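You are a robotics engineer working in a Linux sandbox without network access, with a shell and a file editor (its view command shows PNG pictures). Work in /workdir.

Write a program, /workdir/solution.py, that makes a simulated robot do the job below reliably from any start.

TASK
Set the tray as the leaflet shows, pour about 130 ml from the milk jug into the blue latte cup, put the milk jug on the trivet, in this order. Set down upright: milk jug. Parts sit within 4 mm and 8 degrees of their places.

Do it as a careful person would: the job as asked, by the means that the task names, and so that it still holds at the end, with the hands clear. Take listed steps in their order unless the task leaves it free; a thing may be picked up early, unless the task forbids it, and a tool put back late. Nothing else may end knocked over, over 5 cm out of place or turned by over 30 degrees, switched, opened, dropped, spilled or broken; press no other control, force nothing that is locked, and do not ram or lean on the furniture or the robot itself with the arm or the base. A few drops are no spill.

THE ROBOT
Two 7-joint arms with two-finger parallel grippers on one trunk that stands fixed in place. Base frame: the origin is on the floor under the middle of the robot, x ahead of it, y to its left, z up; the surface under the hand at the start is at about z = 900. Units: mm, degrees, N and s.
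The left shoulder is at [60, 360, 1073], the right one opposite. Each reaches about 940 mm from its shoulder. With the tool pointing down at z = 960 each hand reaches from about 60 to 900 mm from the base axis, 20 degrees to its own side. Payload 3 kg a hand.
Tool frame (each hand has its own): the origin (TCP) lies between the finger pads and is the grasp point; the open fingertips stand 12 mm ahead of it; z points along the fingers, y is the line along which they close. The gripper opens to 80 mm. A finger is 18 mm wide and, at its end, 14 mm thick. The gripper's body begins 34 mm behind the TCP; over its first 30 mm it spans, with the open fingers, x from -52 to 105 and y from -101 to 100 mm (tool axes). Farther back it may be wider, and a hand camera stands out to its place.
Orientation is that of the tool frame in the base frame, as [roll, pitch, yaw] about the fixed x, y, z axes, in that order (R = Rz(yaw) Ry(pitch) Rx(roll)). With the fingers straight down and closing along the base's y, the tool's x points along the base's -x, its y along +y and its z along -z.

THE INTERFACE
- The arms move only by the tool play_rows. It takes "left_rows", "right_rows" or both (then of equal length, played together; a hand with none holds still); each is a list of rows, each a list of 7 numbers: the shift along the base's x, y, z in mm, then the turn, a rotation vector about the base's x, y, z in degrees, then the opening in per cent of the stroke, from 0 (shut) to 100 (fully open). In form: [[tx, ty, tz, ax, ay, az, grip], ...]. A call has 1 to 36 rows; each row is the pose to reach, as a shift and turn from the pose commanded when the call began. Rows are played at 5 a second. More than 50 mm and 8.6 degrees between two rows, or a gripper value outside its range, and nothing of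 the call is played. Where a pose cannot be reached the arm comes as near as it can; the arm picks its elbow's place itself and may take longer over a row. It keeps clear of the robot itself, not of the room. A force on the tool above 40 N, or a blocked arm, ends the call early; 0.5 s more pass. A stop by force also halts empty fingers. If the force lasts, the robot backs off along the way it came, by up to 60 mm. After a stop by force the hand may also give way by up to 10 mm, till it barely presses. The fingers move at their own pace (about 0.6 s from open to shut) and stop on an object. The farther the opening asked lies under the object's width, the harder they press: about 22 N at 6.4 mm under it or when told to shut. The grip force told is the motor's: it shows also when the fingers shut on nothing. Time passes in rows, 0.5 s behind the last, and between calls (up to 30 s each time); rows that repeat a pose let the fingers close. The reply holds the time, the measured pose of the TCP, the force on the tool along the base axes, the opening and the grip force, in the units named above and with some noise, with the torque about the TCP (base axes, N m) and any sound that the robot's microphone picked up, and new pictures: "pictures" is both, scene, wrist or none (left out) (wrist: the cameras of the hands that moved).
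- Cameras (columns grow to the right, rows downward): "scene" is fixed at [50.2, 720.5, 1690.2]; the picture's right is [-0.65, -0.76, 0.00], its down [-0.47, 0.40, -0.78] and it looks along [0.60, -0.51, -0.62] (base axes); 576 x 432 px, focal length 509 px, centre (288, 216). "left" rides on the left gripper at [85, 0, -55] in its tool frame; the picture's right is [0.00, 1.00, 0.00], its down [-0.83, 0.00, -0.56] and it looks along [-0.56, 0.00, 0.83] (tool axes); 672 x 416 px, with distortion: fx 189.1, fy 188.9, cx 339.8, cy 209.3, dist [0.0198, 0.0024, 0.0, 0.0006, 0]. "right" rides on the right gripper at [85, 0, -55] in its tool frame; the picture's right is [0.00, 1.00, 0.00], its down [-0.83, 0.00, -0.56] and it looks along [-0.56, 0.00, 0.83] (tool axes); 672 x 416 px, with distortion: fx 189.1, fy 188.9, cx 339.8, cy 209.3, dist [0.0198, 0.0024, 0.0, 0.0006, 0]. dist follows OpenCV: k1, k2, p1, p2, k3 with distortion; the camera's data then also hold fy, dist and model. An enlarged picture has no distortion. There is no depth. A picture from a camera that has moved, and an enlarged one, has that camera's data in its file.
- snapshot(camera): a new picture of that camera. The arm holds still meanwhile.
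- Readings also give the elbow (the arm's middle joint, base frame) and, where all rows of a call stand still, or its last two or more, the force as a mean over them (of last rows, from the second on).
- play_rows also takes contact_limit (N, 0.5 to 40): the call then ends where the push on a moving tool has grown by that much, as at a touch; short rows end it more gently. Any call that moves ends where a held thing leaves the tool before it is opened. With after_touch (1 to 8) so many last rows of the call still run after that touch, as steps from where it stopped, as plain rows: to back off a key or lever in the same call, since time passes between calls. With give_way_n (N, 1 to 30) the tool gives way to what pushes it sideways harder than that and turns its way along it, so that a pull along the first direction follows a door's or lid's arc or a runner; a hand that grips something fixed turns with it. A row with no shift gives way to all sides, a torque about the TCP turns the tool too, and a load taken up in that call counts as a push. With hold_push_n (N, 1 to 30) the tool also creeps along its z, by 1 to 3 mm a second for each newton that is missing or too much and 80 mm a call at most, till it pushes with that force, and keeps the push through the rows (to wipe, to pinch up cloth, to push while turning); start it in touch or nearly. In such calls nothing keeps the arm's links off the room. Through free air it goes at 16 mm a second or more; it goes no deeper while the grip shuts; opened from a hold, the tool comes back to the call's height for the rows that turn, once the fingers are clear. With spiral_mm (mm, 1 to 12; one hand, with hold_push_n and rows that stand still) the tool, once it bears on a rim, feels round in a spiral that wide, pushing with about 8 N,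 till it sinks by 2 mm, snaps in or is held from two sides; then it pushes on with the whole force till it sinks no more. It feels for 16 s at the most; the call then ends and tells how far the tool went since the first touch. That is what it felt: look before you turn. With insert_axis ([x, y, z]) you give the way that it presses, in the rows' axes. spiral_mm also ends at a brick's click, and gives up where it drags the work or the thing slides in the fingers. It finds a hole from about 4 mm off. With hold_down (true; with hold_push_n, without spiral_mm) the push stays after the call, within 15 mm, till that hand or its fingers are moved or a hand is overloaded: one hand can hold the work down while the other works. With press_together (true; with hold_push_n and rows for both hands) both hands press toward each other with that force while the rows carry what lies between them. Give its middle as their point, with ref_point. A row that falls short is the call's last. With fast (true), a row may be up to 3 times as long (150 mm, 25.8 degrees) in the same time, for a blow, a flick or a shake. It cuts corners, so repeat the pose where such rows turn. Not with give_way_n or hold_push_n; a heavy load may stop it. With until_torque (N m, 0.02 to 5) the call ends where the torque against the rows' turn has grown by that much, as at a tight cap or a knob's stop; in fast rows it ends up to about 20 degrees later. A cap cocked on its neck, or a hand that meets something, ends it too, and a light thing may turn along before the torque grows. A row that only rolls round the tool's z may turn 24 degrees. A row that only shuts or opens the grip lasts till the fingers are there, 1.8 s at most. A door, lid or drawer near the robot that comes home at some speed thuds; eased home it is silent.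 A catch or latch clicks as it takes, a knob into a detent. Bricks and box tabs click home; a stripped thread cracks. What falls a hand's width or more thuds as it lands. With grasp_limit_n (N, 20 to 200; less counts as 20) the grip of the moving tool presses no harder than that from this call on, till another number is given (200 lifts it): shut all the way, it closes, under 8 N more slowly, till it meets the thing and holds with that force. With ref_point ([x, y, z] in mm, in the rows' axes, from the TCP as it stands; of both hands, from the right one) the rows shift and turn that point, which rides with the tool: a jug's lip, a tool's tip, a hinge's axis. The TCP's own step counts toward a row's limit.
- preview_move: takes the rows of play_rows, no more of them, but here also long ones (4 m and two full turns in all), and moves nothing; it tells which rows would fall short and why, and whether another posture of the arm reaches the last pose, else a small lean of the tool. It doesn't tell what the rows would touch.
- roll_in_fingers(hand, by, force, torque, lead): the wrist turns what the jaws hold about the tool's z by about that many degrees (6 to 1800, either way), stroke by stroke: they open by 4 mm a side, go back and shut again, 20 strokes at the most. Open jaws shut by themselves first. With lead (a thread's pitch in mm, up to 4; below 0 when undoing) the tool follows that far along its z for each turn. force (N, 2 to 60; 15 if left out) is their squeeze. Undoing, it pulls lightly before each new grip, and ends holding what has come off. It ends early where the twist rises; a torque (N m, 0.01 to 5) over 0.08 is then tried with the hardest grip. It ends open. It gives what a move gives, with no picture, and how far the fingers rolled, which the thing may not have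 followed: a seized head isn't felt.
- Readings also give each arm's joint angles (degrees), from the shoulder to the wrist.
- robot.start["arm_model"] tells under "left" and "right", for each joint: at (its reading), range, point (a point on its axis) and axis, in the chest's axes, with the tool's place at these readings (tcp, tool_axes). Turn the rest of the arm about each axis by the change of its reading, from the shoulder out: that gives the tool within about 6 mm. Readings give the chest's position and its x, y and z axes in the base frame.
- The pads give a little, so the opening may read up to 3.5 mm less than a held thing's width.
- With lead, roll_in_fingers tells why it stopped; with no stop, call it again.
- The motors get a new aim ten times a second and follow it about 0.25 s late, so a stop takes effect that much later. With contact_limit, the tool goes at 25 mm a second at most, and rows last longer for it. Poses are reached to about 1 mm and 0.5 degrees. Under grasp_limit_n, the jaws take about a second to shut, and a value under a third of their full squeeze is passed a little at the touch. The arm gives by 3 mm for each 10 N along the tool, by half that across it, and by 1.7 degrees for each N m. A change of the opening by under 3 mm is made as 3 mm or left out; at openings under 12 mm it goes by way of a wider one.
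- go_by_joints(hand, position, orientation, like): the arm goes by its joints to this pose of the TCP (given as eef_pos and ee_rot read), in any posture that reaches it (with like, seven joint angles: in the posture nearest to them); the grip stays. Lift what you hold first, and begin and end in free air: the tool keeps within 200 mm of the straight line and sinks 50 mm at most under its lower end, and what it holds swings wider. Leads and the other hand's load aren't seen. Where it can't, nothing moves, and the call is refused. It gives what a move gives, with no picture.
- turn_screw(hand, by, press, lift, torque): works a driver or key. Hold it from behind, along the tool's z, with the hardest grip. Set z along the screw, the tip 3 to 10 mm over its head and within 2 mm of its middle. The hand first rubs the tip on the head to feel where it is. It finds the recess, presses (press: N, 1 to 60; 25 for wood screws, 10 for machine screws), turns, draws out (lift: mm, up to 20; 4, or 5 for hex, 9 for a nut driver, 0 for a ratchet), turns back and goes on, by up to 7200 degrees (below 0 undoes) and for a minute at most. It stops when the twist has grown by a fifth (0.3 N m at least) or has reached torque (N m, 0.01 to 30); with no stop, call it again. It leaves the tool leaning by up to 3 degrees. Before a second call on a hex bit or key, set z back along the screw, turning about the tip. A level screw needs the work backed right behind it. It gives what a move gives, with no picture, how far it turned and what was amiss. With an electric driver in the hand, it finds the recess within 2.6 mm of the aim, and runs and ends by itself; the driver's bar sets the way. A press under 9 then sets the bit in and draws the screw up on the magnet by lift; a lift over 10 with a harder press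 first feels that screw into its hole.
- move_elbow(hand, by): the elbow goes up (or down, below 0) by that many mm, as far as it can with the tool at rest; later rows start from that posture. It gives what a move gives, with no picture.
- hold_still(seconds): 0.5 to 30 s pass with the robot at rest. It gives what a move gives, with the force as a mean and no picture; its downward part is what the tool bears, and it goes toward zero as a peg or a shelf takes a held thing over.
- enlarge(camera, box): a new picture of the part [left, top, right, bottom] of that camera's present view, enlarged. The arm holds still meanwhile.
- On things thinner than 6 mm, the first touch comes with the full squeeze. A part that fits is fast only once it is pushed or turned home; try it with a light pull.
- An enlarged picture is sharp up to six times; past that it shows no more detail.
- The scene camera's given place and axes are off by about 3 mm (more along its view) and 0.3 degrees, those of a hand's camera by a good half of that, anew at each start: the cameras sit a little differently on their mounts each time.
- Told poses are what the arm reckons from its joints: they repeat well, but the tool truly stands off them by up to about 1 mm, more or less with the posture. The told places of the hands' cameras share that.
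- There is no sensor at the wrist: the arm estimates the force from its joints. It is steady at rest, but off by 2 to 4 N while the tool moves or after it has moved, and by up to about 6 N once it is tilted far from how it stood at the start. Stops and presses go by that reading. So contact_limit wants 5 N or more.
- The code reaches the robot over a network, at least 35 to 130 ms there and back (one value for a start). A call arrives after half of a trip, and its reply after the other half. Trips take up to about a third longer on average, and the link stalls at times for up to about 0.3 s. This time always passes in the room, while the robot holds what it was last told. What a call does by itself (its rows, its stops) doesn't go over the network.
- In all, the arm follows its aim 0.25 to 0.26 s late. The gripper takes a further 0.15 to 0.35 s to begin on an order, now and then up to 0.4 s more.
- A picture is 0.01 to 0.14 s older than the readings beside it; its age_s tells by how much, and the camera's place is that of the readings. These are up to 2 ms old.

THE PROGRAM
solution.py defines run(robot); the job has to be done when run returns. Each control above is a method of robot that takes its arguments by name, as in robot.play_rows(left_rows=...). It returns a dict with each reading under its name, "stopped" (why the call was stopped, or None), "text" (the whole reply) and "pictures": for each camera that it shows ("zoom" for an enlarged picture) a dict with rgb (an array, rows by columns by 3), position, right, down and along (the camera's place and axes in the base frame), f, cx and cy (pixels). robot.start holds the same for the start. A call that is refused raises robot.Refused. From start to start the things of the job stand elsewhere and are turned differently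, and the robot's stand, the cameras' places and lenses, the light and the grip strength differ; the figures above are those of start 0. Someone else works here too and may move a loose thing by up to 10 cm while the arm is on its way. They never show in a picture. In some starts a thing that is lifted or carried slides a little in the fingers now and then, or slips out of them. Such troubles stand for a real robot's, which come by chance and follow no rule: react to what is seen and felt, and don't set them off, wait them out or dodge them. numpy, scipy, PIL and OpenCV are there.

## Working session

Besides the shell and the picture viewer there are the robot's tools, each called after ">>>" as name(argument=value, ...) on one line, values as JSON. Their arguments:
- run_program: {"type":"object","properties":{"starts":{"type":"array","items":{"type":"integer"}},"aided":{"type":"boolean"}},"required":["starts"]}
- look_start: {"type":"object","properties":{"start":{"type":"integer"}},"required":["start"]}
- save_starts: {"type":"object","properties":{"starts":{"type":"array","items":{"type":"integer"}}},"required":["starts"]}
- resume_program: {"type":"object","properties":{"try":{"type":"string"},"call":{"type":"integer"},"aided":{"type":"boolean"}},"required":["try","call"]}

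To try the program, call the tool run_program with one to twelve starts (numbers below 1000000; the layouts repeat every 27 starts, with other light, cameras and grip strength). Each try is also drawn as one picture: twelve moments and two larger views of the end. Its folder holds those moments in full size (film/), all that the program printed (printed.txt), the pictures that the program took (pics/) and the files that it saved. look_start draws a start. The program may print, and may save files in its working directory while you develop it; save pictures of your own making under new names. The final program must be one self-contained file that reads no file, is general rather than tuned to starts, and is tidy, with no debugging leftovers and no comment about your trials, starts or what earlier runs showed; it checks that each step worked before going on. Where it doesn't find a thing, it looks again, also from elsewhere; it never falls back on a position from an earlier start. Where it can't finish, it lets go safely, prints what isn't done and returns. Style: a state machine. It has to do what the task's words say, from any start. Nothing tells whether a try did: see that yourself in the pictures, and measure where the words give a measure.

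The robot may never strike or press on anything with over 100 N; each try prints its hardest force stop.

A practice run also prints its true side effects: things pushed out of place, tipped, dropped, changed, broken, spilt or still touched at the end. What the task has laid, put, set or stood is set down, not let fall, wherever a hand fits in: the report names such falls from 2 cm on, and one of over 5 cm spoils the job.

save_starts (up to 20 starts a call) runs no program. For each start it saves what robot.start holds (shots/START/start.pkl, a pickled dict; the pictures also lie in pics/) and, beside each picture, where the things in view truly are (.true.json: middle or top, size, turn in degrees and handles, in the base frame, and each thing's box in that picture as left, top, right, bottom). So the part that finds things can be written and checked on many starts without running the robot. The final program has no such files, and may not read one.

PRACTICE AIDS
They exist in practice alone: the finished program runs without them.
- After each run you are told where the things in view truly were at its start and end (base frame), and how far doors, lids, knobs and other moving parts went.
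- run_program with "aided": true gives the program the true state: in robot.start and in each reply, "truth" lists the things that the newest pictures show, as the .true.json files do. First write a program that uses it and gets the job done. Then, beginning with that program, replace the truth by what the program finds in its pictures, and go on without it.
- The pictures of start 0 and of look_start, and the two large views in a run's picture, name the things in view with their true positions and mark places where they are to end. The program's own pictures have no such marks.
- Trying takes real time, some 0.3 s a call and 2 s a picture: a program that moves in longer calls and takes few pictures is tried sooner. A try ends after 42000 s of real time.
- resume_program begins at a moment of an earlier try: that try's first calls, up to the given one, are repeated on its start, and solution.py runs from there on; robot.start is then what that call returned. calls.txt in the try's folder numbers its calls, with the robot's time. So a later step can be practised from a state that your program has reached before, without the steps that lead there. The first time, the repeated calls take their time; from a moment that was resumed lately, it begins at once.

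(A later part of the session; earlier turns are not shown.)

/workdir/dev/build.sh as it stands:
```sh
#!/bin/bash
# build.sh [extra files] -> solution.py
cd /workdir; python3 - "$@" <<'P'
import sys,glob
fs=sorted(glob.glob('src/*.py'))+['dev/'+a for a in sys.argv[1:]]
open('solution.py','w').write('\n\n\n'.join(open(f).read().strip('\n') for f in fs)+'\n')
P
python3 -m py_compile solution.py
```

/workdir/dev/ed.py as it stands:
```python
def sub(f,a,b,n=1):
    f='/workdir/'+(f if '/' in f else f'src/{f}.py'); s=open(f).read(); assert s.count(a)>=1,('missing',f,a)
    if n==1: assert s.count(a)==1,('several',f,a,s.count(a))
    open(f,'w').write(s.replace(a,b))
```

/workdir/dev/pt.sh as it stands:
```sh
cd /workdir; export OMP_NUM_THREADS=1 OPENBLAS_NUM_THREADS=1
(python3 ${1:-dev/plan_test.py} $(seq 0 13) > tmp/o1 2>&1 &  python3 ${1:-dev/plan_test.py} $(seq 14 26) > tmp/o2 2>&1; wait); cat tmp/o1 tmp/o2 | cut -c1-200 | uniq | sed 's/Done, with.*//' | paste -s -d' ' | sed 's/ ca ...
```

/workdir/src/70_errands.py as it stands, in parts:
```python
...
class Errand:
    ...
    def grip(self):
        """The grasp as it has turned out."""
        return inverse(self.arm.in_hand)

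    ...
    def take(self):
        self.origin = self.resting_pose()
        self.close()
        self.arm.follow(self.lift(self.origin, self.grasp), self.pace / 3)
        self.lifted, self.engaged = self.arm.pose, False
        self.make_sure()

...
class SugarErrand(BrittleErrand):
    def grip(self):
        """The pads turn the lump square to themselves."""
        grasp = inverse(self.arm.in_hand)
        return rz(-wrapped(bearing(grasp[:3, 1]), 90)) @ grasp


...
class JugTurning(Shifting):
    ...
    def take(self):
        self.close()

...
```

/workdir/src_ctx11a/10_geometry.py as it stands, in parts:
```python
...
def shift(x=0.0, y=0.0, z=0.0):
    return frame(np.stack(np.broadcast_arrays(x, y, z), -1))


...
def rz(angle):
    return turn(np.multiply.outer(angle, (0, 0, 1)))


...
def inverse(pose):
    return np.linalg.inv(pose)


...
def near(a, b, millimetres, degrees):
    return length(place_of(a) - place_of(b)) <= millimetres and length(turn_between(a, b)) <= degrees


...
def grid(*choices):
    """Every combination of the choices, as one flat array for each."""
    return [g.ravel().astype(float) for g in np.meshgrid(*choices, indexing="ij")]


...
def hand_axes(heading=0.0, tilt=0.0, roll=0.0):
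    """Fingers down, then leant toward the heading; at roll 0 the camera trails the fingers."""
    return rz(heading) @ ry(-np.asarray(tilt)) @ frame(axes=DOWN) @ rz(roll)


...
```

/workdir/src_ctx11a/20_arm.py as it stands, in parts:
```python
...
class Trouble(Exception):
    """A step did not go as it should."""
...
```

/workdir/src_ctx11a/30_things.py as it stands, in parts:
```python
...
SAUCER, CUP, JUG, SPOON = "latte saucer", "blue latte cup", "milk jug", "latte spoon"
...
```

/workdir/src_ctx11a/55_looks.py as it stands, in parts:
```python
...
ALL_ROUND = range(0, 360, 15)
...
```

```bash
cd /workdir; rm runs/032_start30/log.pkl; awk '$1>=152 && $1<=177' runs/032_start46/dev.txt | cut -c1-150; echo; awk '$1>=256 && $1<=288' runs/032_start44/dev.txt | cut -c1-150; echo; grep -n -m1 -B14 -A22 "no way to take" runs/032_start44/dev.txt | cut -c1-170
```

```text
152  224.7   #83 track saucer l True 0.74/0.40/0.73/0.40 moved 0.5 err [ 0.2 -0.1  0.9] tilt 0.4/0 
152  224.7 take saucer left o 20.6 q [  8  39  55 102 -68  56   3]
157  234.6   #84 track saucer l True 0.22/-0.04/0.55/0.16 moved 15.9 err [-3.3 -6.2  6.8] tilt 35.1/38 held o=0.9
157  234.6 carry saucer left o 0.9 q [ 14  31  48 106 -90  58  21]
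158  236.8   stopped: stopped in row 3 (left hand): the held thing left the tool; the commanded pose is now the measured one
158  236.8 SETBACK the left arm was stopped: stopped in row 3 (left hand): the held thing left the tool; the commanded pose is now the measured one 
158  236.8 recover saucer left o 0.0 q [ 13  26  48 110 -86  60  23]
159  236.8   #85 track saucer l False 0.22/0.01/0.26/0.03 moved 0.0 err [-10.6  28.4  47.2] tilt 34.0/0 held o=0.0
162  241.8 search saucer left o 24.1 q [ 13  26  48 110 -86  60  23]
168  248.6   #89 spot saucer True 0.78* 0.21! 0.19! 0.14! | 0.77* err [-0.3  0.4 -0.3] tilt 0.1/0 cpu 1.8
168  248.6 TRIP 2 depth 5
168  248.6 approach saucer left o 24.1 q [ 1 -3 32 92  1 91 33]
172  258.6   #90 track saucer l True 0.77/0.49/0.77/0.49 moved 0.5 err [ 0.2  0.3 -0.4] tilt 0.2/0 
174  261.2   #91 track saucer l True 0.75/0.42/0.75/0.42 moved 1.1 err [ 0.2 -0.4  0.4] tilt 0.3/0 
177  263.8   #92 track saucer l True 0.72/0.38/0.72/0.39 moved 0.4 err [ 0.1 -0.1  0.7] tilt 0.4/0 
177  263.8 take saucer left o 20.9 q [ 24  32  35 100 -54  52   4]

256  381.3   #122 track saucer r True 0.66/0.33/0.66/0.34 moved 0.2 err [0.3 0.6 0.2] tilt 0.0/0 
256  381.3 take saucer right o 21.0 q [26 54 26 62  3 56 21]
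261  392.0   TRUTH MOVED tray [604.0, 214.0, 908.0] [602.0, 217.0, 908.0] yaw -91.0 -90.0 tilt 0
262  392.0   #123 track saucer r True 0.23/0.02/0.83/0.21 moved 18.2 err [-1.8 -0.  -0.8] tilt 35.9/36 held o=0.6
262  392.0 carry saucer right o 0.6 q [14 55 42 68 19 48  7]
264  394.2   #124 track saucer r True 0.72/0.18/0.76/0.20 moved 1.0 err [-4.1 -0.5 -0.9] tilt 35.5/36 held o=0.6
266  396.5   #125 track saucer r True 0.66/0.14/0.66/0.14 moved 4.5 err [-6.3 -3.7  1.5] tilt 37.0/37 held o=0.6
268  398.5   #126 track saucer r True 0.56/0.11/0.67/0.15 moved 0.6 err [-6.2 -3.4  3. ] tilt 37.8/40 held o=0.6
269  400.4   stopped: stopped in row 3 (right hand): the held thing left the tool; the commanded pose is now the measured one
269  400.4 SETBACK the right arm was stopped: stopped in row 3 (right hand): the held thing left the tool; the commanded pose is now the measured one 
269  400.4 recover saucer right o 0.0 q [-14  43  50  90  22  61 -12]
270  400.4   #127 track saucer r False 0.17/-0.00/0.31/0.04 moved 0.0 err [  2.3 -17.3  34.9] tilt 37.4/0 held o=0.0
273  405.1 search saucer right o 24.0 q [-14  43  50  90  22  61 -12]
279  410.2   #131 spot saucer True 0.73* 0.17! | 0.78* err [ 0.9 -0.3 -0.8] tilt 0.3/0 cpu 1.1
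279  410.2 TRIP 3 depth -4
279  410.2 approach saucer right o 24.0 q [-16  -1  43  89   0  91  27]
283  420.0   #132 track saucer r True 0.76/0.44/0.76/0.44 moved 1.4 err [0.3 0.2 0.4] tilt 0.6/0 
285  422.1   #133 track saucer r True 0.69/0.37/0.69/0.37 moved 0.7 err [0.1 0.8 0.8] tilt 0.3/0 
288  424.6   #134 track saucer r True 0.65/0.33/0.66/0.33 moved 0.6 err [-0.   0.3  0.7] tilt 0.3/0 
288  424.6 take saucer right o 21.0 q [ 25  44  40  81 -54  77  29]

405-811 1163.5   #310 spot saucer True 0.59* 0.23! 0.03! | 0.61* err [ 0.2  0.9 -0.3] tilt 0.3/0 cpu 1.5
406-811 1163.5 TRIP 3 depth -4
407-811 1163.5 approach saucer left o 24.0 q [ 15   5 -31  83   2  93 -16]
408-815 1174.6   #311 track saucer l True 0.73/0.26/0.73/0.26 moved 0.9 err [ 0.9  0.5 -0.5] tilt 0.7/0 
409-817 1176.7   #312 track saucer l True 0.70/0.34/0.69/0.35 moved 1.1 err [ 0.2 -0.1 -0. ] tilt 0.4/0 
410-820 1179.3   #313 track saucer l True 0.67/0.31/0.66/0.31 moved 0.3 err [0.4 0.1 0.2] tilt 0.1/0 
411-820 1179.3 take saucer left o 21.0 q [ 25  12 -14 124 -34  39   2]
412-825 1186.2   stopped: stopped in row 4 (left hand): the held thing left the tool; the commanded pose is now the measured one
413-825 1186.2 SETBACK the left arm was stopped: stopped in row 4 (left hand): the held thing left the tool; the commanded pose is now the measured one 
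414-825 1186.2 recover saucer left o 0.0 q [ 26  14 -16 124 -39  36   6]
415-826 1186.2   #314 track saucer l False 0.16/-0.09/0.19/0.00 moved 0.0 err [-32.2 -58.3 -32.1] tilt 44.9/21 held o=0.0
416-830 1192.4 search saucer left o 24.0 q [ 27   9 -14 124 -38  42   5]
417-836 1201.0   #318 spot saucer True 0.52* 0.16! 0.04! | 0.52* err [ 0.1  1.  -0.8] tilt 20.4/21 cpu 1.4
418-836 1201.0 TRIP 3 depth -4
419:840 1213.0 SETBACK there is no way to take the latte saucer 
420-840 1213.0 recover saucer
421-840 1213.0 search saucer
422-844 1223.0   #320 spot saucer False 0.13! 0.13! |  cpu 0.7
423-850 1229.5   #324 spot saucer False 0.26! 0.24! 0.19! 0.19! | 0.19!  cpu 1.6
424-864 1239.4   #336 spot saucer False 0.29! 0.27! 0.25! 0.22! | 0.24! 0.21!  cpu 6.4
425-874 1254.6   #344 spot saucer False 0.24! 0.19! 0.18! 0.17! |  cpu 2.9
426-886 1263.6   #354 spot saucer False 0.26! 0.25! 0.23! 0.22! | 0.20!  cpu 4.3
427-912 1277.0   #378 spot saucer False 0.43! 0.40! 0.35! 0.28! | 0.31! 0.24! 0.23!  cpu 8.5
428-912 1277.0 SETBACK can't find the latte saucer 
429-912 1277.0 recover saucer
430-912 1277.0 search saucer
431-916 1298.9   #380 spot saucer False 0.15! 0.13! |  cpu 0.7
432-922 1305.3   #384 spot saucer False 0.26! 0.24! 0.21! 0.18! | 0.20!  cpu 1.5
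433-938 1315.1   #398 spot saucer False 0.28! 0.25! 0.25! 0.21! | 0.21! 0.17! 0.21!  cpu 6.5
434-948 1330.3   #406 spot saucer False 0.23! 0.20! 0.19! 0.17! |  cpu 2.9
435-958 1339.3   #414 spot saucer False 0.23! 0.22! 0.21! 0.19! |  cpu 3.5
436-984 1351.8   #438 spot saucer False 0.42! 0.40! 0.34! 0.21! | 0.32! 0.25! 0.22!  cpu 9.8
437-984 1351.8 SETBACK can't find the latte saucer 
438-984 1351.8 recover saucer
439-984 1351.8 search saucer
440-988 1375.0   #440 spot saucer False 0.18! 0.14! |  cpu 0.7
441-994 1381.3   #444 spot saucer False 0.25! 0.24! 0.22! 0.17! | 0.21!  cpu 1.4
```

```bash
cd /workdir/dev; python3 - <<'E'
from ed import sub
sub('70_errands','''    SLOPE, LEG, DEPTHS = 73, 65, (3, 0)

    def __init__(self, scout):
        spin, roll, depth = grid(ALL_ROUND, (90, -90), self.DEPTHS)
        grasps = rz(spin) @ shift(-70, 0, 19.5) @ hand_axes(0, self.SLOPE, roll) @ shift(z=depth)
        super().__init__(SAUCER, scout, grasps, (depth.max() - depth) / 3, 21, (0, 16))
''','''    SLOPE, LEG = 73, 65

    def __init__(self, scout):
        spin, roll = grid(ALL_ROUND, (90, -90))
        super().__init__(SAUCER, scout, rz(spin) @ shift(-70, 0, 19.5) @ hand_axes(0, self.SLOPE, roll), 0, 21, (0, 12))
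''')
sub('70_errands','''    def carry(self):
        """Goes by short legs''','''    def take(self):
        """A saucer that sags from the first would drop on the way, so it goes back."""
        super().take()
        self.engaged = not near(inverse(self.arm.in_hand), self.grip(), 8, 7)
        if self.engaged:
            raise Trouble("the saucer sags in the fingers")

    def carry(self):
        """Goes by short legs''')
sub('90_service','PATIENCE = 8','PATIENCE = 11')
E
cd /workdir; df -h . | tail -1; rm -f runs/032_*/log.pkl; bash dev/build.sh; timeout 570 bash dev/pt.sh
```

```text
/dev/vda        252G  3.5G   78G   5% /
0 r26 r0 r2 r0 r0 r0 r26 r30 r0 r88 hd -20.0 strain 0.3
1 l26 [r post True 230] r0 r0 l0 l0 l0 l26 l0 r88 hd -10.0 strain 0.3
2 r26 r0 r1 r0 l0 r0 r37 r0 r88 hd 0.0 strain 0.2
3 r26 r27 r3 r30 l0 l0 r26 r0 r0 r88 hd -5.0 strain 0.2
4 r26 r0 r0 r0 l0 l0 r26 r15 r0 r88 hd -10.0 strain 0.7
5 l26 [r post True 230] r12 l12 r31 l0 l0 l26 l30 l0 r88 hd -15.0 strain 0.9
6 r26 l0 r0 r28 r0 r0 r37 r42 r0 r88 hd -15.0 strain 0.6
7 r26 r0 r6 r0 r0 r0 r26 r0 r0 r88 hd -20.0 strain 0.3
8 r26 r0 r0 r0 r15 r0 l26 l0 r88 hd -15.0 strain 0.2
9 r26 r0 r0 r0 r0 r0 r26 r15 r0 r88 hd -15.0 strain 0.2
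10 r26 r4 r0 r36 r0 l0 l26 r30 l0 r88 hd -15.0 strain 0.2
11 r26 r0 r1 r9 r0 l0 r37 r0 r0 r88 hd -10.0 strain 0.2
12 r26 r0 r0 r0 l0 l0 l16 r42 l0 r88 hd -15.0 strain 0.3
13 r17 r9 r0 r0 l0 r0 l26 l42 r0 r88 hd -10.0 strain 0.3
14 l26 [r post True 251] r12 r12 r5 l0 l0 l26 l42 l0 r88 hd -10.0 strain 0.6
15 r26 r22 r12 r0 r0 r0 r26 r42 r0 r88 hd -15.0 strain 0.2
16 l26 [r post True 255] r8 l12 l0 l12 r0 l26 r42 l0 r88 hd -15.0 strain 1.0
17 l26 r0 l6 r0 r0 l0 l26 l0 r88 hd -15.0 strain 0.5
18 l26 r0 r0 l0 r0 l0 l37 [r post True 230] r30 r0 r88 hd -10.0 strain 0.3
19 r26 r0 r0 l0 r16 l0 r37 r0 r0 r88 hd -10.0 strain 0.2
20 r26 r0 r5 r0 r0 l0 l26 r30 l0 r88 hd -15.0 strain 0.1
21 l26 r0 r2 r44 r0 r0 l26 r30 r0 r88 hd -10.0 strain 0.6
22 r26 l0 r0 r0 l0 l0 r37 r0 r0 r88 hd -10.0 strain 0.3
23 r26 r0 r0 r0 r0 l0 l26 r42 l0 r88 hd -15.0 strain 0.8
24 r26 r0 r0 r0 l0 l0 r26 r0 r88 hd -10.0 strain 0.6
25 r26 r19 r0 r0 r0 l0 l26 r30 r0 r88 hd -10.0 strain 0.4
26 r26 r0 r0 l40 l0 l0 l37 r42 l0 r88 hd -15.0 strain 0.9
```

```bash
cd /workdir; bash dev/build.sh y0.py
```

```text
(no output)
```

>>> run_program(starts=[38,39,40,41,42,47,48,49], aided=true)

```text
start 38: the program ran to its end; ended at 605 s after 405 calls; force stops 0; side effects: none; picture: runs/033_start38/film.png
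truly, at the start (base frame, mm): serving board middle [505.0, 110.0, 908.0], turned -90.0 degrees; latte saucer middle [593.0, -165.0, 920.0], turned -89.0 degrees; blue latte cup middle [676.0, 184.0, 932.0], turned 110.0 degrees; biscuit dish middle [646.0, -293.0, 921.0], turned -113.0 degrees; sugar dish middle [427.0, -400.0, 915.0], turned -40.0 degrees; almond biscuit middle [589.0, -405.0, 915.0], turned 78.0 degrees; sugar lump middle [514.0, -269.0, 918.0], turned 162.0 degrees; latte spoon middle [473.0, -198.0, 923.0], turned -89.0 degrees; milk jug middle [665.0, 37.0, 955.0], turned -118.0 degrees; trivet middle [794.0, -143.0, 904.0], turned 27.0 degrees; dose dial middle [793.0, 181.0, 1176.0], turned to 60.0 degrees (shut 0.0, open 60.0); program button middle [799.0, 136.0, 1180.0], slid to -0.0 (shut 0.0, open 2.0); power button middle [802.0, 224.0, 1192.0], slid to -0.0 (shut 0.0, open 2.0); one-cup button middle [799.0, 105.0, 1180.0], slid to -0.0 (shut 0.0, open 2.0); grind button middle [796.0, 224.0, 1168.0], slid to -0.0 (shut 0.0, open 2.0); two-cup button middle [799.0, 74.0, 1180.0], slid to -0.0 (shut 0.0, open 2.0)
truly, at the end (base frame, mm): serving board middle [505.0, 110.0, 908.0], turned -90.0 degrees; latte saucer middle [506.0, 188.0, 921.0], turned -42.0 degrees; blue latte cup middle [506.0, 205.0, 951.0], turned 90.0 degrees; biscuit dish middle [539.0, 62.0, 922.0], turned -83.0 degrees; sugar dish middle [538.0, -12.0, 920.0], turned 69.0 degrees; almond biscuit middle [539.0, 63.0, 929.0], turned 152.0 degrees; sugar lump middle [537.0, -12.0, 927.0], turned -180.0 degrees; latte spoon middle [453.0, 31.0, 915.0], turned -87.0 degrees; milk jug middle [792.0, -97.0, 963.0], turned 150.0 degrees; trivet middle [802.0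, -102.0, 904.0], turned 27.0 degrees; dose dial middle [793.0, 181.0, 1176.0], turned to 60.0 degrees (shut 0.0, open 60.0); program button middle [799.0, 136.0, 1180.0], slid to -0.0 (shut 0.0, open 2.0); power button middle [802.0, 224.0, 1192.0], slid to -0.0 (shut 0.0, open 2.0); one-cup button middle [799.0, 105.0, 1180.0], slid to -0.0 (shut 0.0, open 2.0); grind button middle [796.0, 224.0, 1168.0], slid to -0.0 (shut 0.0, open 2.0); two-cup button middle [799.0, 74.0, 1180.0], slid to -0.0 (shut 0.0, open 2.0)
truly, parts that move: dose dial turns from 0 (shut) to 60 (open) degrees: 60 at the start, 60 to 60 on the way, 60 at the end; program button slides from 0 (shut) to 2 (open) mm: -0 at the start, -0 to -0 on the way, -0 at the end; power button slides from 0 (shut) to 2 (open) mm: -0 at the start, -0 to -0 on the way, -0 at the end; one-cup button slides from 0 (shut) to 2 (open) mm: -0 at the start, -0 to -0 on the way, -0 at the end; grind button slides from 0 (shut) to 2 (open) mm: -0 at the start, -0 to -0 on the way, -0 at the end; two-cup button slides from 0 (shut) to 2 (open) mm: -0 at the start, -0 to -0 on the way, -0 at the end; steam wand turns from 0 (shut) to 45 (open) degrees: -0 at the start, -0 to -0 on the way, -0 at the end; steam dial turns from 0 (shut) to 60 (open) degrees: 0 at the start, 0 to 0 on the way, 0 at the end
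biscuit dish: the biscuit dish is not where it was
Done, with 138 ml of milk.

start 39: the program ran to its end; ended at 601 s after 422 calls; force stops 0; side effects: none; picture: runs/033_start39/film.png
truly, at the start (base frame, mm): serving board middle [588.0, 218.0, 908.0], turned -92.0 degrees; latte saucer middle [668.0, -73.0, 920.0], turned -90.0 degrees; blue latte cup middle [776.0, 312.0, 932.0], turned 108.0 degrees; biscuit dish middle [722.0, -225.0, 921.0], turned 103.0 degrees; sugar dish middle [546.0, -231.0, 919.0], turned 12.0 degrees; almond biscuit middle [727.0, -296.0, 920.0], turned 114.0 degrees; sugar lump middle [511.0, -9.0, 918.0], turned 28.0 degrees; latte spoon middle [548.0, -105.0, 923.0], turned -90.0 degrees; milk jug middle [765.0, 136.0, 955.0], turned -118.0 degrees; trivet middle [846.0, -63.0, 904.0], turned -64.0 degrees; power button middle [902.0, 324.0, 1192.0], slid to -0.0 (shut 0.0, open 2.0); dose dial middle [893.0, 281.0, 1176.0], turned to 60.0 degrees (shut 0.0, open 60.0); grind button middle [896.0, 324.0, 1168.0], slid to -0.0 (shut 0.0, open 2.0); program button middle [899.0, 236.0, 1180.0], slid to -0.0 (shut 0.0, open 2.0); one-cup button middle [899.0, 205.0, 1180.0], slid to -0.0 (shut 0.0, open 2.0); two-cup button middle [899.0, 174.0, 1180.0], slid to -0.0 (shut 0.0, open 2.0)
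truly, at the end (base frame, mm): serving board middle [588.0, 218.0, 908.0], turned -92.0 degrees; latte saucer middle [590.0, 296.0, 921.0], turned -110.0 degrees; blue latte cup middle [591.0, 312.0, 951.0], turned 91.0 degrees; biscuit dish middle [621.0, 169.0, 922.0], turned 107.0 degrees; sugar dish middle [618.0, 96.0, 920.0], turned 13.0 degrees; almond biscuit middle [621.0, 169.0, 929.0], turned -179.0 degrees; sugar lump middle [619.0, 96.0, 927.0], turned 87.0 degrees; latte spoon middle [534.0, 139.0, 915.0], turned -90.0 degrees; milk jug middle [820.0, -17.0, 963.0], turned 149.0 degrees; trivet middle [828.0, -21.0, 904.0], turned -64.0 degrees; power button middle [902.0, 324.0, 1192.0], slid to -0.0 (shut 0.0, open 2.0); dose dial middle [893.0, 281.0, 1176.0], turned to 60.0 degrees (shut 0.0, open 60.0); grind button middle [896.0, 324.0, 1168.0], slid to -0.0 (shut 0.0, open 2.0); program button middle [899.0, 236.0, 1180.0], slid to -0.0 (shut 0.0, open 2.0); one-cup button middle [899.0, 205.0, 1180.0], slid to -0.0 (shut 0.0, open 2.0); two-cup button middle [899.0, 174.0, 1180.0], slid to -0.0 (shut 0.0, open 2.0)
truly, parts that move: power button slides from 0 (shut) to 2 (open) mm: -0 at the start, -0 to -0 on the way, -0 at the end; dose dial turns from 0 (shut) to 60 (open) degrees: 60 at the start, 60 to 60 on the way, 60 at the end; grind button slides from 0 (shut) to 2 (open) mm: -0 at the start, -0 to -0 on the way, -0 at the end; program button slides from 0 (shut) to 2 (open) mm: -0 at the start, -0 to -0 on the way, -0 at the end; one-cup button slides from 0 (shut) to 2 (open) mm: -0 at the start, -0 to -0 on the way, -0 at the end; two-cup button slides from 0 (shut) to 2 (open) mm: -0 at the start, -0 to -0 on the way, -0 at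 the end; steam wand turns from 0 (shut) to 45 (open) degrees: -0 at the start, -0 to -0 on the way, -0 at the end; steam dial turns from 0 (shut) to 60 (open) degrees: 0 at the start, 0 to 0 on the way, 0 at the end
sugar dish: the sugar dish is not where it was
milk jug: only 123 ml are in the cup
Done, with 127 ml of milk.

start 40: the program ran to its end; ended at 609 s after 424 calls; force stops 0; side effects: jug trivet tipped; picture: runs/033_start40/film.png
truly, at the start (base frame, mm): serving board middle [545.0, 198.0, 908.0], turned -88.0 degrees; latte saucer middle [713.0, -155.0, 917.0], turned -100.0 degrees; blue latte cup middle [726.0, 284.0, 932.0], turned 110.0 degrees; biscuit dish middle [689.0, -309.0, 918.0], turned -127.0 degrees; sugar dish middle [576.0, -231.0, 919.0], turned 12.0 degrees; almond biscuit middle [584.0, -294.0, 920.0], turned -172.0 degrees; sugar lump middle [544.0, -103.0, 918.0], turned -116.0 degrees; latte spoon middle [498.0, -105.0, 923.0], turned -90.0 degrees; milk jug middle [715.0, 137.0, 955.0], turned -118.0 degrees; trivet middle [845.0, -76.0, 904.0], turned -176.0 degrees; dose dial middle [843.0, 281.0, 1176.0], turned to 60.0 degrees (shut 0.0, open 60.0); grind button middle [846.0, 324.0, 1168.0], slid to -0.0 (shut 0.0, open 2.0); power button middle [852.0, 324.0, 1192.0], slid to -0.0 (shut 0.0, open 2.0); program button middle [849.0, 236.0, 1180.0], slid to -0.0 (shut 0.0, open 2.0); one-cup button middle [849.0, 205.0, 1180.0], slid to -0.0 (shut 0.0, open 2.0); two-cup button middle [849.0, 174.0, 1180.0], slid to -0.0 (shut 0.0, open 2.0)
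truly, at the end (base frame, mm): serving board middle [545.0, 198.0, 908.0], turned -88.0 degrees; latte saucer middle [543.0, 275.0, 921.0], turned -41.0 degrees; blue latte cup middle [542.0, 293.0, 951.0], turned 93.0 degrees; biscuit dish middle [581.0, 152.0, 922.0], turned -57.0 degrees; sugar dish middle [583.0, 78.0, 920.0], turned 23.0 degrees; almond biscuit middle [581.0, 151.0, 929.0], turned -82.0 degrees; sugar lump middle [583.0, 78.0, 927.0], turned -88.0 degrees; latte spoon middle [498.0, 118.0, 915.0], turned -89.0 degrees; milk jug middle [764.0, 8.0, 963.0], turned 152.0 degrees; trivet middle [774.0, 2.0, 904.0], turned 46.0 degrees; dose dial middle [843.0, 281.0, 1176.0], turned to 60.0 degrees (shut 0.0, open 60.0); grind button middle [846.0, 324.0, 1168.0], slid to -0.0 (shut 0.0, open 2.0); power button middle [852.0, 324.0, 1192.0], slid to -0.0 (shut 0.0, open 2.0); program button middle [849.0, 236.0, 1180.0], slid to -0.0 (shut 0.0, open 2.0); one-cup button middle [849.0, 205.0, 1180.0], slid to -0.0 (shut 0.0, open 2.0); two-cup button middle [849.0, 174.0, 1180.0], slid to -0.0 (shut 0.0, open 2.0)
truly, parts that move: dose dial turns from 0 (shut) to 60 (open) degrees: 60 at the start, 60 to 60 on the way, 60 at the end; grind button slides from 0 (shut) to 2 (open) mm: -0 at the start, -0 to -0 on the way, -0 at the end; power button slides from 0 (shut) to 2 (open) mm: -0 at the start, -0 to -0 on the way, -0 at the end; program button slides from 0 (shut) to 2 (open) mm: -0 at the start, -0 to -0 on the way, -0 at the end; one-cup button slides from 0 (shut) to 2 (open) mm: -0 at the start, -0 to -0 on the way, -0 at the end; two-cup button slides from 0 (shut) to 2 (open) mm: -0 at the start, -0 to -0 on the way, -0 at the end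; steam wand turns from 0 (shut) to 45 (open) degrees: -0 at the start, -0 to -0 on the way, -0 at the end; steam dial turns from 0 (shut) to 60 (open) degrees: 0 at the start, 0 to 0 on the way, -0 at the end
milk jug: only 122 ml are in the cup
Done, with 130 ml of milk.

start 41: the program ran to its end; ended at 626 s after 415 calls; force stops 0; side effects: none; picture: runs/033_start41/film.png
truly, at the start (base frame, mm): serving board middle [594.0, 280.0, 908.0], turned -88.0 degrees; latte saucer middle [673.0, -11.0, 920.0], turned -90.0 degrees; blue latte cup middle [776.0, 334.0, 932.0], turned 110.0 degrees; biscuit dish middle [735.0, -132.0, 921.0], turned 93.0 degrees; sugar dish middle [628.0, -245.0, 916.0], turned 53.0 degrees; almond biscuit middle [754.0, -234.0, 920.0], turned -132.0 degrees; sugar lump middle [575.0, -175.0, 918.0], turned -32.0 degrees; latte spoon middle [553.0, -43.0, 923.0], turned -90.0 degrees; milk jug middle [765.0, 186.0, 955.0], turned -118.0 degrees; trivet middle [888.0, 3.0, 904.0], turned 131.0 degrees; crockery board middle [635.0, -83.0, 909.0], turned -90.0 degrees; dose dial middle [893.0, 331.0, 1176.0], turned to 60.0 degrees (shut 0.0, open 60.0); program button middle [899.0, 286.0, 1180.0], slid to -0.0 (shut 0.0, open 2.0); one-cup button middle [899.0, 255.0, 1180.0], slid to -0.0 (shut 0.0, open 2.0); two-cup button middle [899.0, 224.0, 1180.0], slid to -0.0 (shut 0.0, open 2.0); grind button middle [896.0, 374.0, 1168.0], slid to -0.0 (shut 0.0, open 2.0)
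truly, at the end (base frame, mm): serving board middle [594.0, 280.0, 908.0], turned -88.0 degrees; latte saucer middle [591.0, 359.0, 921.0], turned -44.0 degrees; blue latte cup middle [592.0, 377.0, 951.0], turned 94.0 degrees; biscuit dish middle [630.0, 234.0, 922.0], turned -178.0 degrees; sugar dish middle [632.0, 160.0, 920.0], turned -172.0 degrees; almond biscuit middle [630.0, 234.0, 929.0], turned -65.0 degrees; sugar lump middle [632.0, 160.0, 927.0], turned 1.0 degrees; latte spoon middle [546.0, 200.0, 915.0], turned -87.0 degrees; milk jug middle [878.0, 53.0, 963.0], turned 152.0 degrees; trivet middle [889.0, 47.0, 904.0], turned 131.0 degrees; crockery board middle [635.0, -83.0, 909.0], turned -90.0 degrees; dose dial middle [893.0, 331.0, 1176.0], turned to 60.0 degrees (shut 0.0, open 60.0); program button middle [899.0, 286.0, 1180.0], slid to -0.0 (shut 0.0, open 2.0); one-cup button middle [899.0, 255.0, 1180.0], slid to -0.0 (shut 0.0, open 2.0); two-cup button middle [899.0, 224.0, 1180.0], slid to -0.0 (shut 0.0, open 2.0); grind button middle [896.0, 374.0, 1168.0], slid to -0.0 (shut 0.0, open 2.0)
truly, parts that move: dose dial turns from 0 (shut) to 60 (open) degrees: 60 at the start, 60 to 60 on the way, 60 at the end; program button slides from 0 (shut) to 2 (open) mm: -0 at the start, -0 to -0 on the way, -0 at the end; one-cup button slides from 0 (shut) to 2 (open) mm: -0 at the start, -0 to -0 on the way, -0 at the end; two-cup button slides from 0 (shut) to 2 (open) mm: -0 at the start, -0 to -0 on the way, -0 at the end; grind button slides from 0 (shut) to 2 (open) mm: -0 at the start, -0 to -0 on the way, -0 at the end; power button slides from 0 (shut) to 2 (open) mm: -0 at the start, -0 to -0 on the way, -0 at the end; steam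 wand turns from 0 (shut) to 45 (open) degrees: -0 at the start, -0 to -0 on the way, -0 at the end; top coffee cabinet drawer slides from 0 (shut) to 475 (open) mm: 0 at the start, 0 to 0 on the way, 0 at the end
milk jug: only 121 ml are in the cup
Done, with 131 ml of milk.

start 42: the program ran to its end; ended at 563 s after 386 calls; force stops 0; side effects: none; picture: runs/033_start42/film.png
truly, at the start (base frame, mm): serving board middle [555.0, 60.0, 908.0], turned -90.0 degrees; latte saucer middle [612.0, -214.0, 920.0], turned -93.0 degrees; blue latte cup middle [726.0, 134.0, 932.0], turned 110.0 degrees; biscuit dish middle [681.0, -457.0, 917.0], turned -125.0 degrees; sugar dish middle [526.0, -356.0, 919.0], turned 117.0 degrees; almond biscuit middle [474.0, -430.0, 920.0], turned 128.0 degrees; sugar lump middle [655.0, -324.0, 918.0], turned -43.0 degrees; latte spoon middle [491.0, -239.0, 923.0], turned -93.0 degrees; milk jug middle [715.0, -13.0, 955.0], turned -118.0 degrees; trivet middle [856.0, -192.0, 904.0], turned -84.0 degrees; crockery board middle [570.0, -284.0, 909.0], turned -93.0 degrees; dose dial middle [843.0, 131.0, 1176.0], turned to 60.0 degrees (shut 0.0, open 60.0); program button middle [849.0, 86.0, 1180.0], slid to -0.0 (shut 0.0, open 2.0); one-cup button middle [849.0, 55.0, 1180.0], slid to -0.0 (shut 0.0, open 2.0); power button middle [852.0, 174.0, 1192.0], slid to -0.0 (shut 0.0, open 2.0); two-cup button middle [849.0, 24.0, 1180.0], slid to -0.0 (shut 0.0, open 2.0)
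truly, at the end (base frame, mm): serving board middle [555.0, 60.0, 908.0], turned -90.0 degrees; latte saucer middle [555.0, 139.0, 921.0], turned -70.0 degrees; blue latte cup middle [555.0, 156.0, 951.0], turned 90.0 degrees; biscuit dish middle [588.0, 12.0, 922.0], turned -31.0 degrees; sugar dish middle [589.0, -62.0, 920.0], turned 157.0 degrees; almond biscuit middle [590.0, 12.0, 929.0], turned -161.0 degrees; sugar lump middle [592.0, -63.0, 927.0], turned 1.0 degrees; latte spoon middle [503.0, -18.0, 915.0], turned -89.0 degrees; milk jug middle [847.0, -187.0, 963.0], turned 150.0 degrees; trivet middle [856.0, -192.0, 904.0], turned -84.0 degrees; crockery board middle [570.0, -284.0, 909.0], turned -93.0 degrees; dose dial middle [843.0, 131.0, 1176.0], turned to 60.0 degrees (shut 0.0, open 60.0); program button middle [849.0, 86.0, 1180.0], slid to -0.0 (shut 0.0, open 2.0); one-cup button middle [849.0, 55.0, 1180.0], slid to -0.0 (shut 0.0, open 2.0); power button middle [852.0, 174.0, 1192.0], slid to -0.0 (shut 0.0, open 2.0); two-cup button middle [849.0, 24.0, 1180.0], slid to -0.0 (shut 0.0, open 2.0)
truly, parts that move: dose dial turns from 0 (shut) to 60 (open) degrees: 60 at the start, 60 to 60 on the way, 60 at the end; program button slides from 0 (shut) to 2 (open) mm: -0 at the start, -0 to -0 on the way, -0 at the end; one-cup button slides from 0 (shut) to 2 (open) mm: -0 at the start, -0 to -0 on the way, -0 at the end; power button slides from 0 (shut) to 2 (open) mm: -0 at the start, -0 to -0 on the way, -0 at the end; two-cup button slides from 0 (shut) to 2 (open) mm: -0 at the start, -0 to -0 on the way, -0 at the end; steam wand turns from 0 (shut) to 45 (open) degrees: -0 at the start, -0 to -0 on the way, -0 at the end; steam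 dial turns from 0 (shut) to 60 (open) degrees: 0 at the start, 0 to 0 on the way, 0 at the end; grind button slides from 0 (shut) to 2 (open) mm: -0 at the start, -0 to -0 on the way, -0 at the end
latte spoon: the latte spoon is not where it was
Done, with 131 ml of milk.

start 47: the program ran to its end; ended at 619 s after 407 calls; force stops 0; side effects: none; picture: runs/033_start47/film.png
truly, at the start (base frame, mm): serving board middle [600.0, 172.0, 908.0], turned -91.0 degrees; latte saucer middle [681.0, -119.0, 920.0], turned -88.0 degrees; blue latte cup middle [776.0, 234.0, 932.0], turned 110.0 degrees; biscuit dish middle [609.0, -334.0, 921.0], turned 85.0 degrees; sugar dish middle [754.0, -236.0, 919.0], turned -22.0 degrees; almond biscuit middle [695.0, -357.0, 915.0], turned 131.0 degrees; sugar lump middle [563.0, -263.0, 918.0], turned -70.0 degrees; latte spoon middle [563.0, -156.0, 923.0], turned -88.0 degrees; milk jug middle [765.0, 86.0, 955.0], turned -118.0 degrees; trivet middle [897.0, -123.0, 904.0], turned -156.0 degrees; dose dial middle [893.0, 231.0, 1176.0], turned to 60.0 degrees (shut 0.0, open 60.0); grind button middle [896.0, 274.0, 1168.0], slid to -0.0 (shut 0.0, open 2.0); program button middle [899.0, 186.0, 1180.0], slid to -0.0 (shut 0.0, open 2.0); one-cup button middle [899.0, 155.0, 1180.0], slid to -0.0 (shut 0.0, open 2.0); two-cup button middle [899.0, 124.0, 1180.0], slid to -0.0 (shut 0.0, open 2.0); crockery board middle [646.0, -193.0, 909.0], turned -88.0 degrees
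truly, at the end (base frame, mm): serving board middle [600.0, 172.0, 908.0], turned -91.0 degrees; latte saucer middle [601.0, 249.0, 921.0], turned -75.0 degrees; blue latte cup middle [601.0, 266.0, 951.0], turned 90.0 degrees; biscuit dish middle [635.0, 125.0, 922.0], turned 89.0 degrees; sugar dish middle [633.0, 50.0, 920.0], turned 13.0 degrees; almond biscuit middle [634.0, 126.0, 929.0], turned -173.0 degrees; sugar lump middle [633.0, 50.0, 927.0], turned -91.0 degrees; latte spoon middle [547.0, 93.0, 915.0], turned -89.0 degrees; milk jug middle [896.0, -74.0, 963.0], turned 149.0 degrees; trivet middle [906.0, -80.0, 904.0], turned -156.0 degrees; dose dial middle [893.0, 231.0, 1176.0], turned to 60.0 degrees (shut 0.0, open 60.0); grind button middle [896.0, 274.0, 1168.0], slid to -0.0 (shut 0.0, open 2.0); power button middle [902.0, 274.0, 1192.0], slid to -0.0 (shut 0.0, open 2.0); program button middle [899.0, 186.0, 1180.0], slid to -0.0 (shut 0.0, open 2.0); one-cup button middle [899.0, 155.0, 1180.0], slid to -0.0 (shut 0.0, open 2.0); two-cup button middle [899.0, 124.0, 1180.0], slid to -0.0 (shut 0.0, open 2.0)
truly, parts that move: dose dial turns from 0 (shut) to 60 (open) degrees: 60 at the start, 60 to 60 on the way, 60 at the end; grind button slides from 0 (shut) to 2 (open) mm: -0 at the start, -0 to -0 on the way, -0 at the end; program button slides from 0 (shut) to 2 (open) mm: -0 at the start, -0 to -0 on the way, -0 at the end; one-cup button slides from 0 (shut) to 2 (open) mm: -0 at the start, -0 to -0 on the way, -0 at the end; two-cup button slides from 0 (shut) to 2 (open) mm: -0 at the start, -0 to -0 on the way, -0 at the end; steam wand turns from 0 (shut) to 45 (open) degrees: -0 at the start, -0 to -0 on the way, -0 at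 the end; steam dial turns from 0 (shut) to 60 (open) degrees: 0 at the start, 0 to 0 on the way, 0 at the end; top coffee cabinet drawer slides from 0 (shut) to 475 (open) mm: 0 at the start, 0 to 0 on the way, 0 at the end
Done, with 129 ml of milk.

start 48: the program ran to its end; ended at 659 s after 454 calls; force stops 0; side effects: none; picture: runs/033_start48/film.png
truly, at the start (base frame, mm): serving board middle [536.0, 215.0, 908.0], turned -90.0 degrees; latte saucer middle [606.0, -72.0, 920.0], turned -84.0 degrees; blue latte cup middle [724.0, 286.0, 932.0], turned 103.0 degrees; biscuit dish middle [684.0, -224.0, 921.0], turned 21.0 degrees; sugar dish middle [509.0, -318.0, 916.0], turned 160.0 degrees; almond biscuit middle [629.0, -306.0, 916.0], turned 22.0 degrees; sugar lump middle [491.0, -31.0, 918.0], turned 69.0 degrees; latte spoon middle [490.0, -116.0, 923.0], turned -84.0 degrees; milk jug middle [715.0, 136.0, 955.0], turned -118.0 degrees; trivet middle [833.0, -70.0, 904.0], turned -54.0 degrees; crockery board middle [576.0, -148.0, 909.0], turned -84.0 degrees; dose dial middle [843.0, 281.0, 1176.0], turned to 60.0 degrees (shut 0.0, open 60.0); two-cup button middle [849.0, 174.0, 1180.0], slid to -0.0 (shut 0.0, open 2.0); power button middle [852.0, 324.0, 1192.0], slid to -0.0 (shut 0.0, open 2.0); grind button middle [846.0, 324.0, 1168.0], slid to -0.0 (shut 0.0, open 2.0); program button middle [849.0, 236.0, 1180.0], slid to -0.0 (shut 0.0, open 2.0)
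truly, at the end (base frame, mm): serving board middle [536.0, 215.0, 908.0], turned -90.0 degrees; latte saucer middle [536.0, 295.0, 921.0], turned -32.0 degrees; blue latte cup middle [536.0, 311.0, 951.0], turned 92.0 degrees; biscuit dish middle [569.0, 167.0, 922.0], turned 74.0 degrees; sugar dish middle [569.0, 93.0, 920.0], turned -165.0 degrees; almond biscuit middle [570.0, 168.0, 929.0], turned 63.0 degrees; sugar lump middle [570.0, 91.0, 927.0], turned 90.0 degrees; latte spoon middle [483.0, 135.0, 915.0], turned -90.0 degrees; milk jug middle [836.0, -16.0, 963.0], turned 150.0 degrees; trivet middle [846.0, -22.0, 904.0], turned -51.0 degrees; crockery board middle [576.0, -148.0, 909.0], turned -84.0 degrees; dose dial middle [843.0, 281.0, 1176.0], turned to 60.0 degrees (shut 0.0, open 60.0); two-cup button middle [849.0, 174.0, 1180.0], slid to -0.0 (shut 0.0, open 2.0); power button middle [852.0, 324.0, 1192.0], slid to -0.0 (shut 0.0, open 2.0); grind button middle [846.0, 324.0, 1168.0], slid to -0.0 (shut 0.0, open 2.0); program button middle [849.0, 236.0, 1180.0], slid to -0.0 (shut 0.0, open 2.0)
truly, parts that move: dose dial turns from 0 (shut) to 60 (open) degrees: 60 at the start, 60 to 60 on the way, 60 at the end; two-cup button slides from 0 (shut) to 2 (open) mm: -0 at the start, -0 to -0 on the way, -0 at the end; power button slides from 0 (shut) to 2 (open) mm: -0 at the start, -0 to -0 on the way, -0 at the end; grind button slides from 0 (shut) to 2 (open) mm: -0 at the start, -0 to -0 on the way, -0 at the end; program button slides from 0 (shut) to 2 (open) mm: -0 at the start, -0 to -0 on the way, -0 at the end; one-cup button slides from 0 (shut) to 2 (open) mm: -0 at the start, -0 to -0 on the way, -0 at the end; steam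 wand turns from 0 (shut) to 45 (open) degrees: -0 at the start, -0 to -0 on the way, -0 at the end; top coffee cabinet drawer slides from 0 (shut) to 475 (open) mm: 0 at the start, 0 to 0 on the way, 0 at the end
sugar lump: the sugar lump doesn't sit right
milk jug: only 121 ml are in the cup
Done, with 130 ml of milk.

start 49: the program ran to its end; ended at 595 s after 407 calls; force stops 0; side effects: none; picture: runs/033_start49/film.png
truly, at the start (base frame, mm): serving board middle [505.0, 160.0, 908.0], turned -90.0 degrees; latte saucer middle [592.0, -92.0, 920.0], turned 93.0 degrees; blue latte cup middle [676.0, 234.0, 932.0], turned 110.0 degrees; biscuit dish middle [429.0, -259.0, 921.0], turned 5.0 degrees; sugar dish middle [572.0, -251.0, 919.0], turned 105.0 degrees; almond biscuit middle [516.0, -315.0, 920.0], turned 3.0 degrees; sugar lump middle [539.0, -198.0, 918.0], turned -32.0 degrees; latte spoon middle [443.0, -154.0, 923.0], turned -90.0 degrees; milk jug middle [665.0, 86.0, 955.0], turned -118.0 degrees; trivet middle [765.0, -124.0, 904.0], turned -41.0 degrees; dose dial middle [793.0, 231.0, 1176.0], turned to 60.0 degrees (shut 0.0, open 60.0); power button middle [802.0, 274.0, 1192.0], slid to -0.0 (shut 0.0, open 2.0); grind button middle [796.0, 274.0, 1168.0], slid to -0.0 (shut 0.0, open 2.0); program button middle [799.0, 186.0, 1180.0], slid to -0.0 (shut 0.0, open 2.0); crockery board middle [525.0, -195.0, 909.0], turned -90.0 degrees; one-cup button middle [799.0, 155.0, 1180.0], slid to -0.0 (shut 0.0, open 2.0)
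truly, at the end (base frame, mm): serving board middle [505.0, 160.0, 908.0], turned -90.0 degrees; latte saucer middle [505.0, 239.0, 921.0], turned 84.0 degrees; blue latte cup middle [505.0, 256.0, 951.0], turned 89.0 degrees; biscuit dish middle [539.0, 111.0, 922.0], turned 63.0 degrees; sugar dish middle [540.0, 38.0, 920.0], turned 126.0 degrees; almond biscuit middle [539.0, 112.0, 929.0], turned 90.0 degrees; sugar lump middle [537.0, 36.0, 927.0], turned -2.0 degrees; latte spoon middle [453.0, 81.0, 915.0], turned -90.0 degrees; milk jug middle [750.0, -74.0, 963.0], turned 149.0 degrees; trivet middle [761.0, -80.0, 904.0], turned -41.0 degrees; dose dial middle [793.0, 231.0, 1176.0], turned to 60.0 degrees (shut 0.0, open 60.0); power button middle [802.0, 274.0, 1192.0], slid to -0.0 (shut 0.0, open 2.0); grind button middle [796.0, 274.0, 1168.0], slid to -0.0 (shut 0.0, open 2.0); program button middle [799.0, 186.0, 1180.0], slid to -0.0 (shut 0.0, open 2.0); crockery board middle [525.0, -195.0, 909.0], turned -90.0 degrees; one-cup button middle [799.0, 155.0, 1180.0], slid to -0.0 (shut 0.0, open 2.0)
truly, parts that move: dose dial turns from 0 (shut) to 60 (open) degrees: 60 at the start, 60 to 60 on the way, 60 at the end; power button slides from 0 (shut) to 2 (open) mm: -0 at the start, -0 to -0 on the way, -0 at the end; grind button slides from 0 (shut) to 2 (open) mm: -0 at the start, -0 to -0 on the way, -0 at the end; program button slides from 0 (shut) to 2 (open) mm: -0 at the start, -0 to -0 on the way, -0 at the end; one-cup button slides from 0 (shut) to 2 (open) mm: -0 at the start, -0 to -0 on the way, -0 at the end; steam dial turns from 0 (shut) to 60 (open) degrees: 0 at the start, 0 to 0 on the way, 0 at the end; two-cup button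 slides from 0 (shut) to 2 (open) mm: -0 at the start, -0 to -0 on the way, -0 at the end; steam wand turns from 0 (shut) to 45 (open) degrees: -0 at the start, -0 to -0 on the way, -0 at the end
Done, with 133 ml of milk.
```

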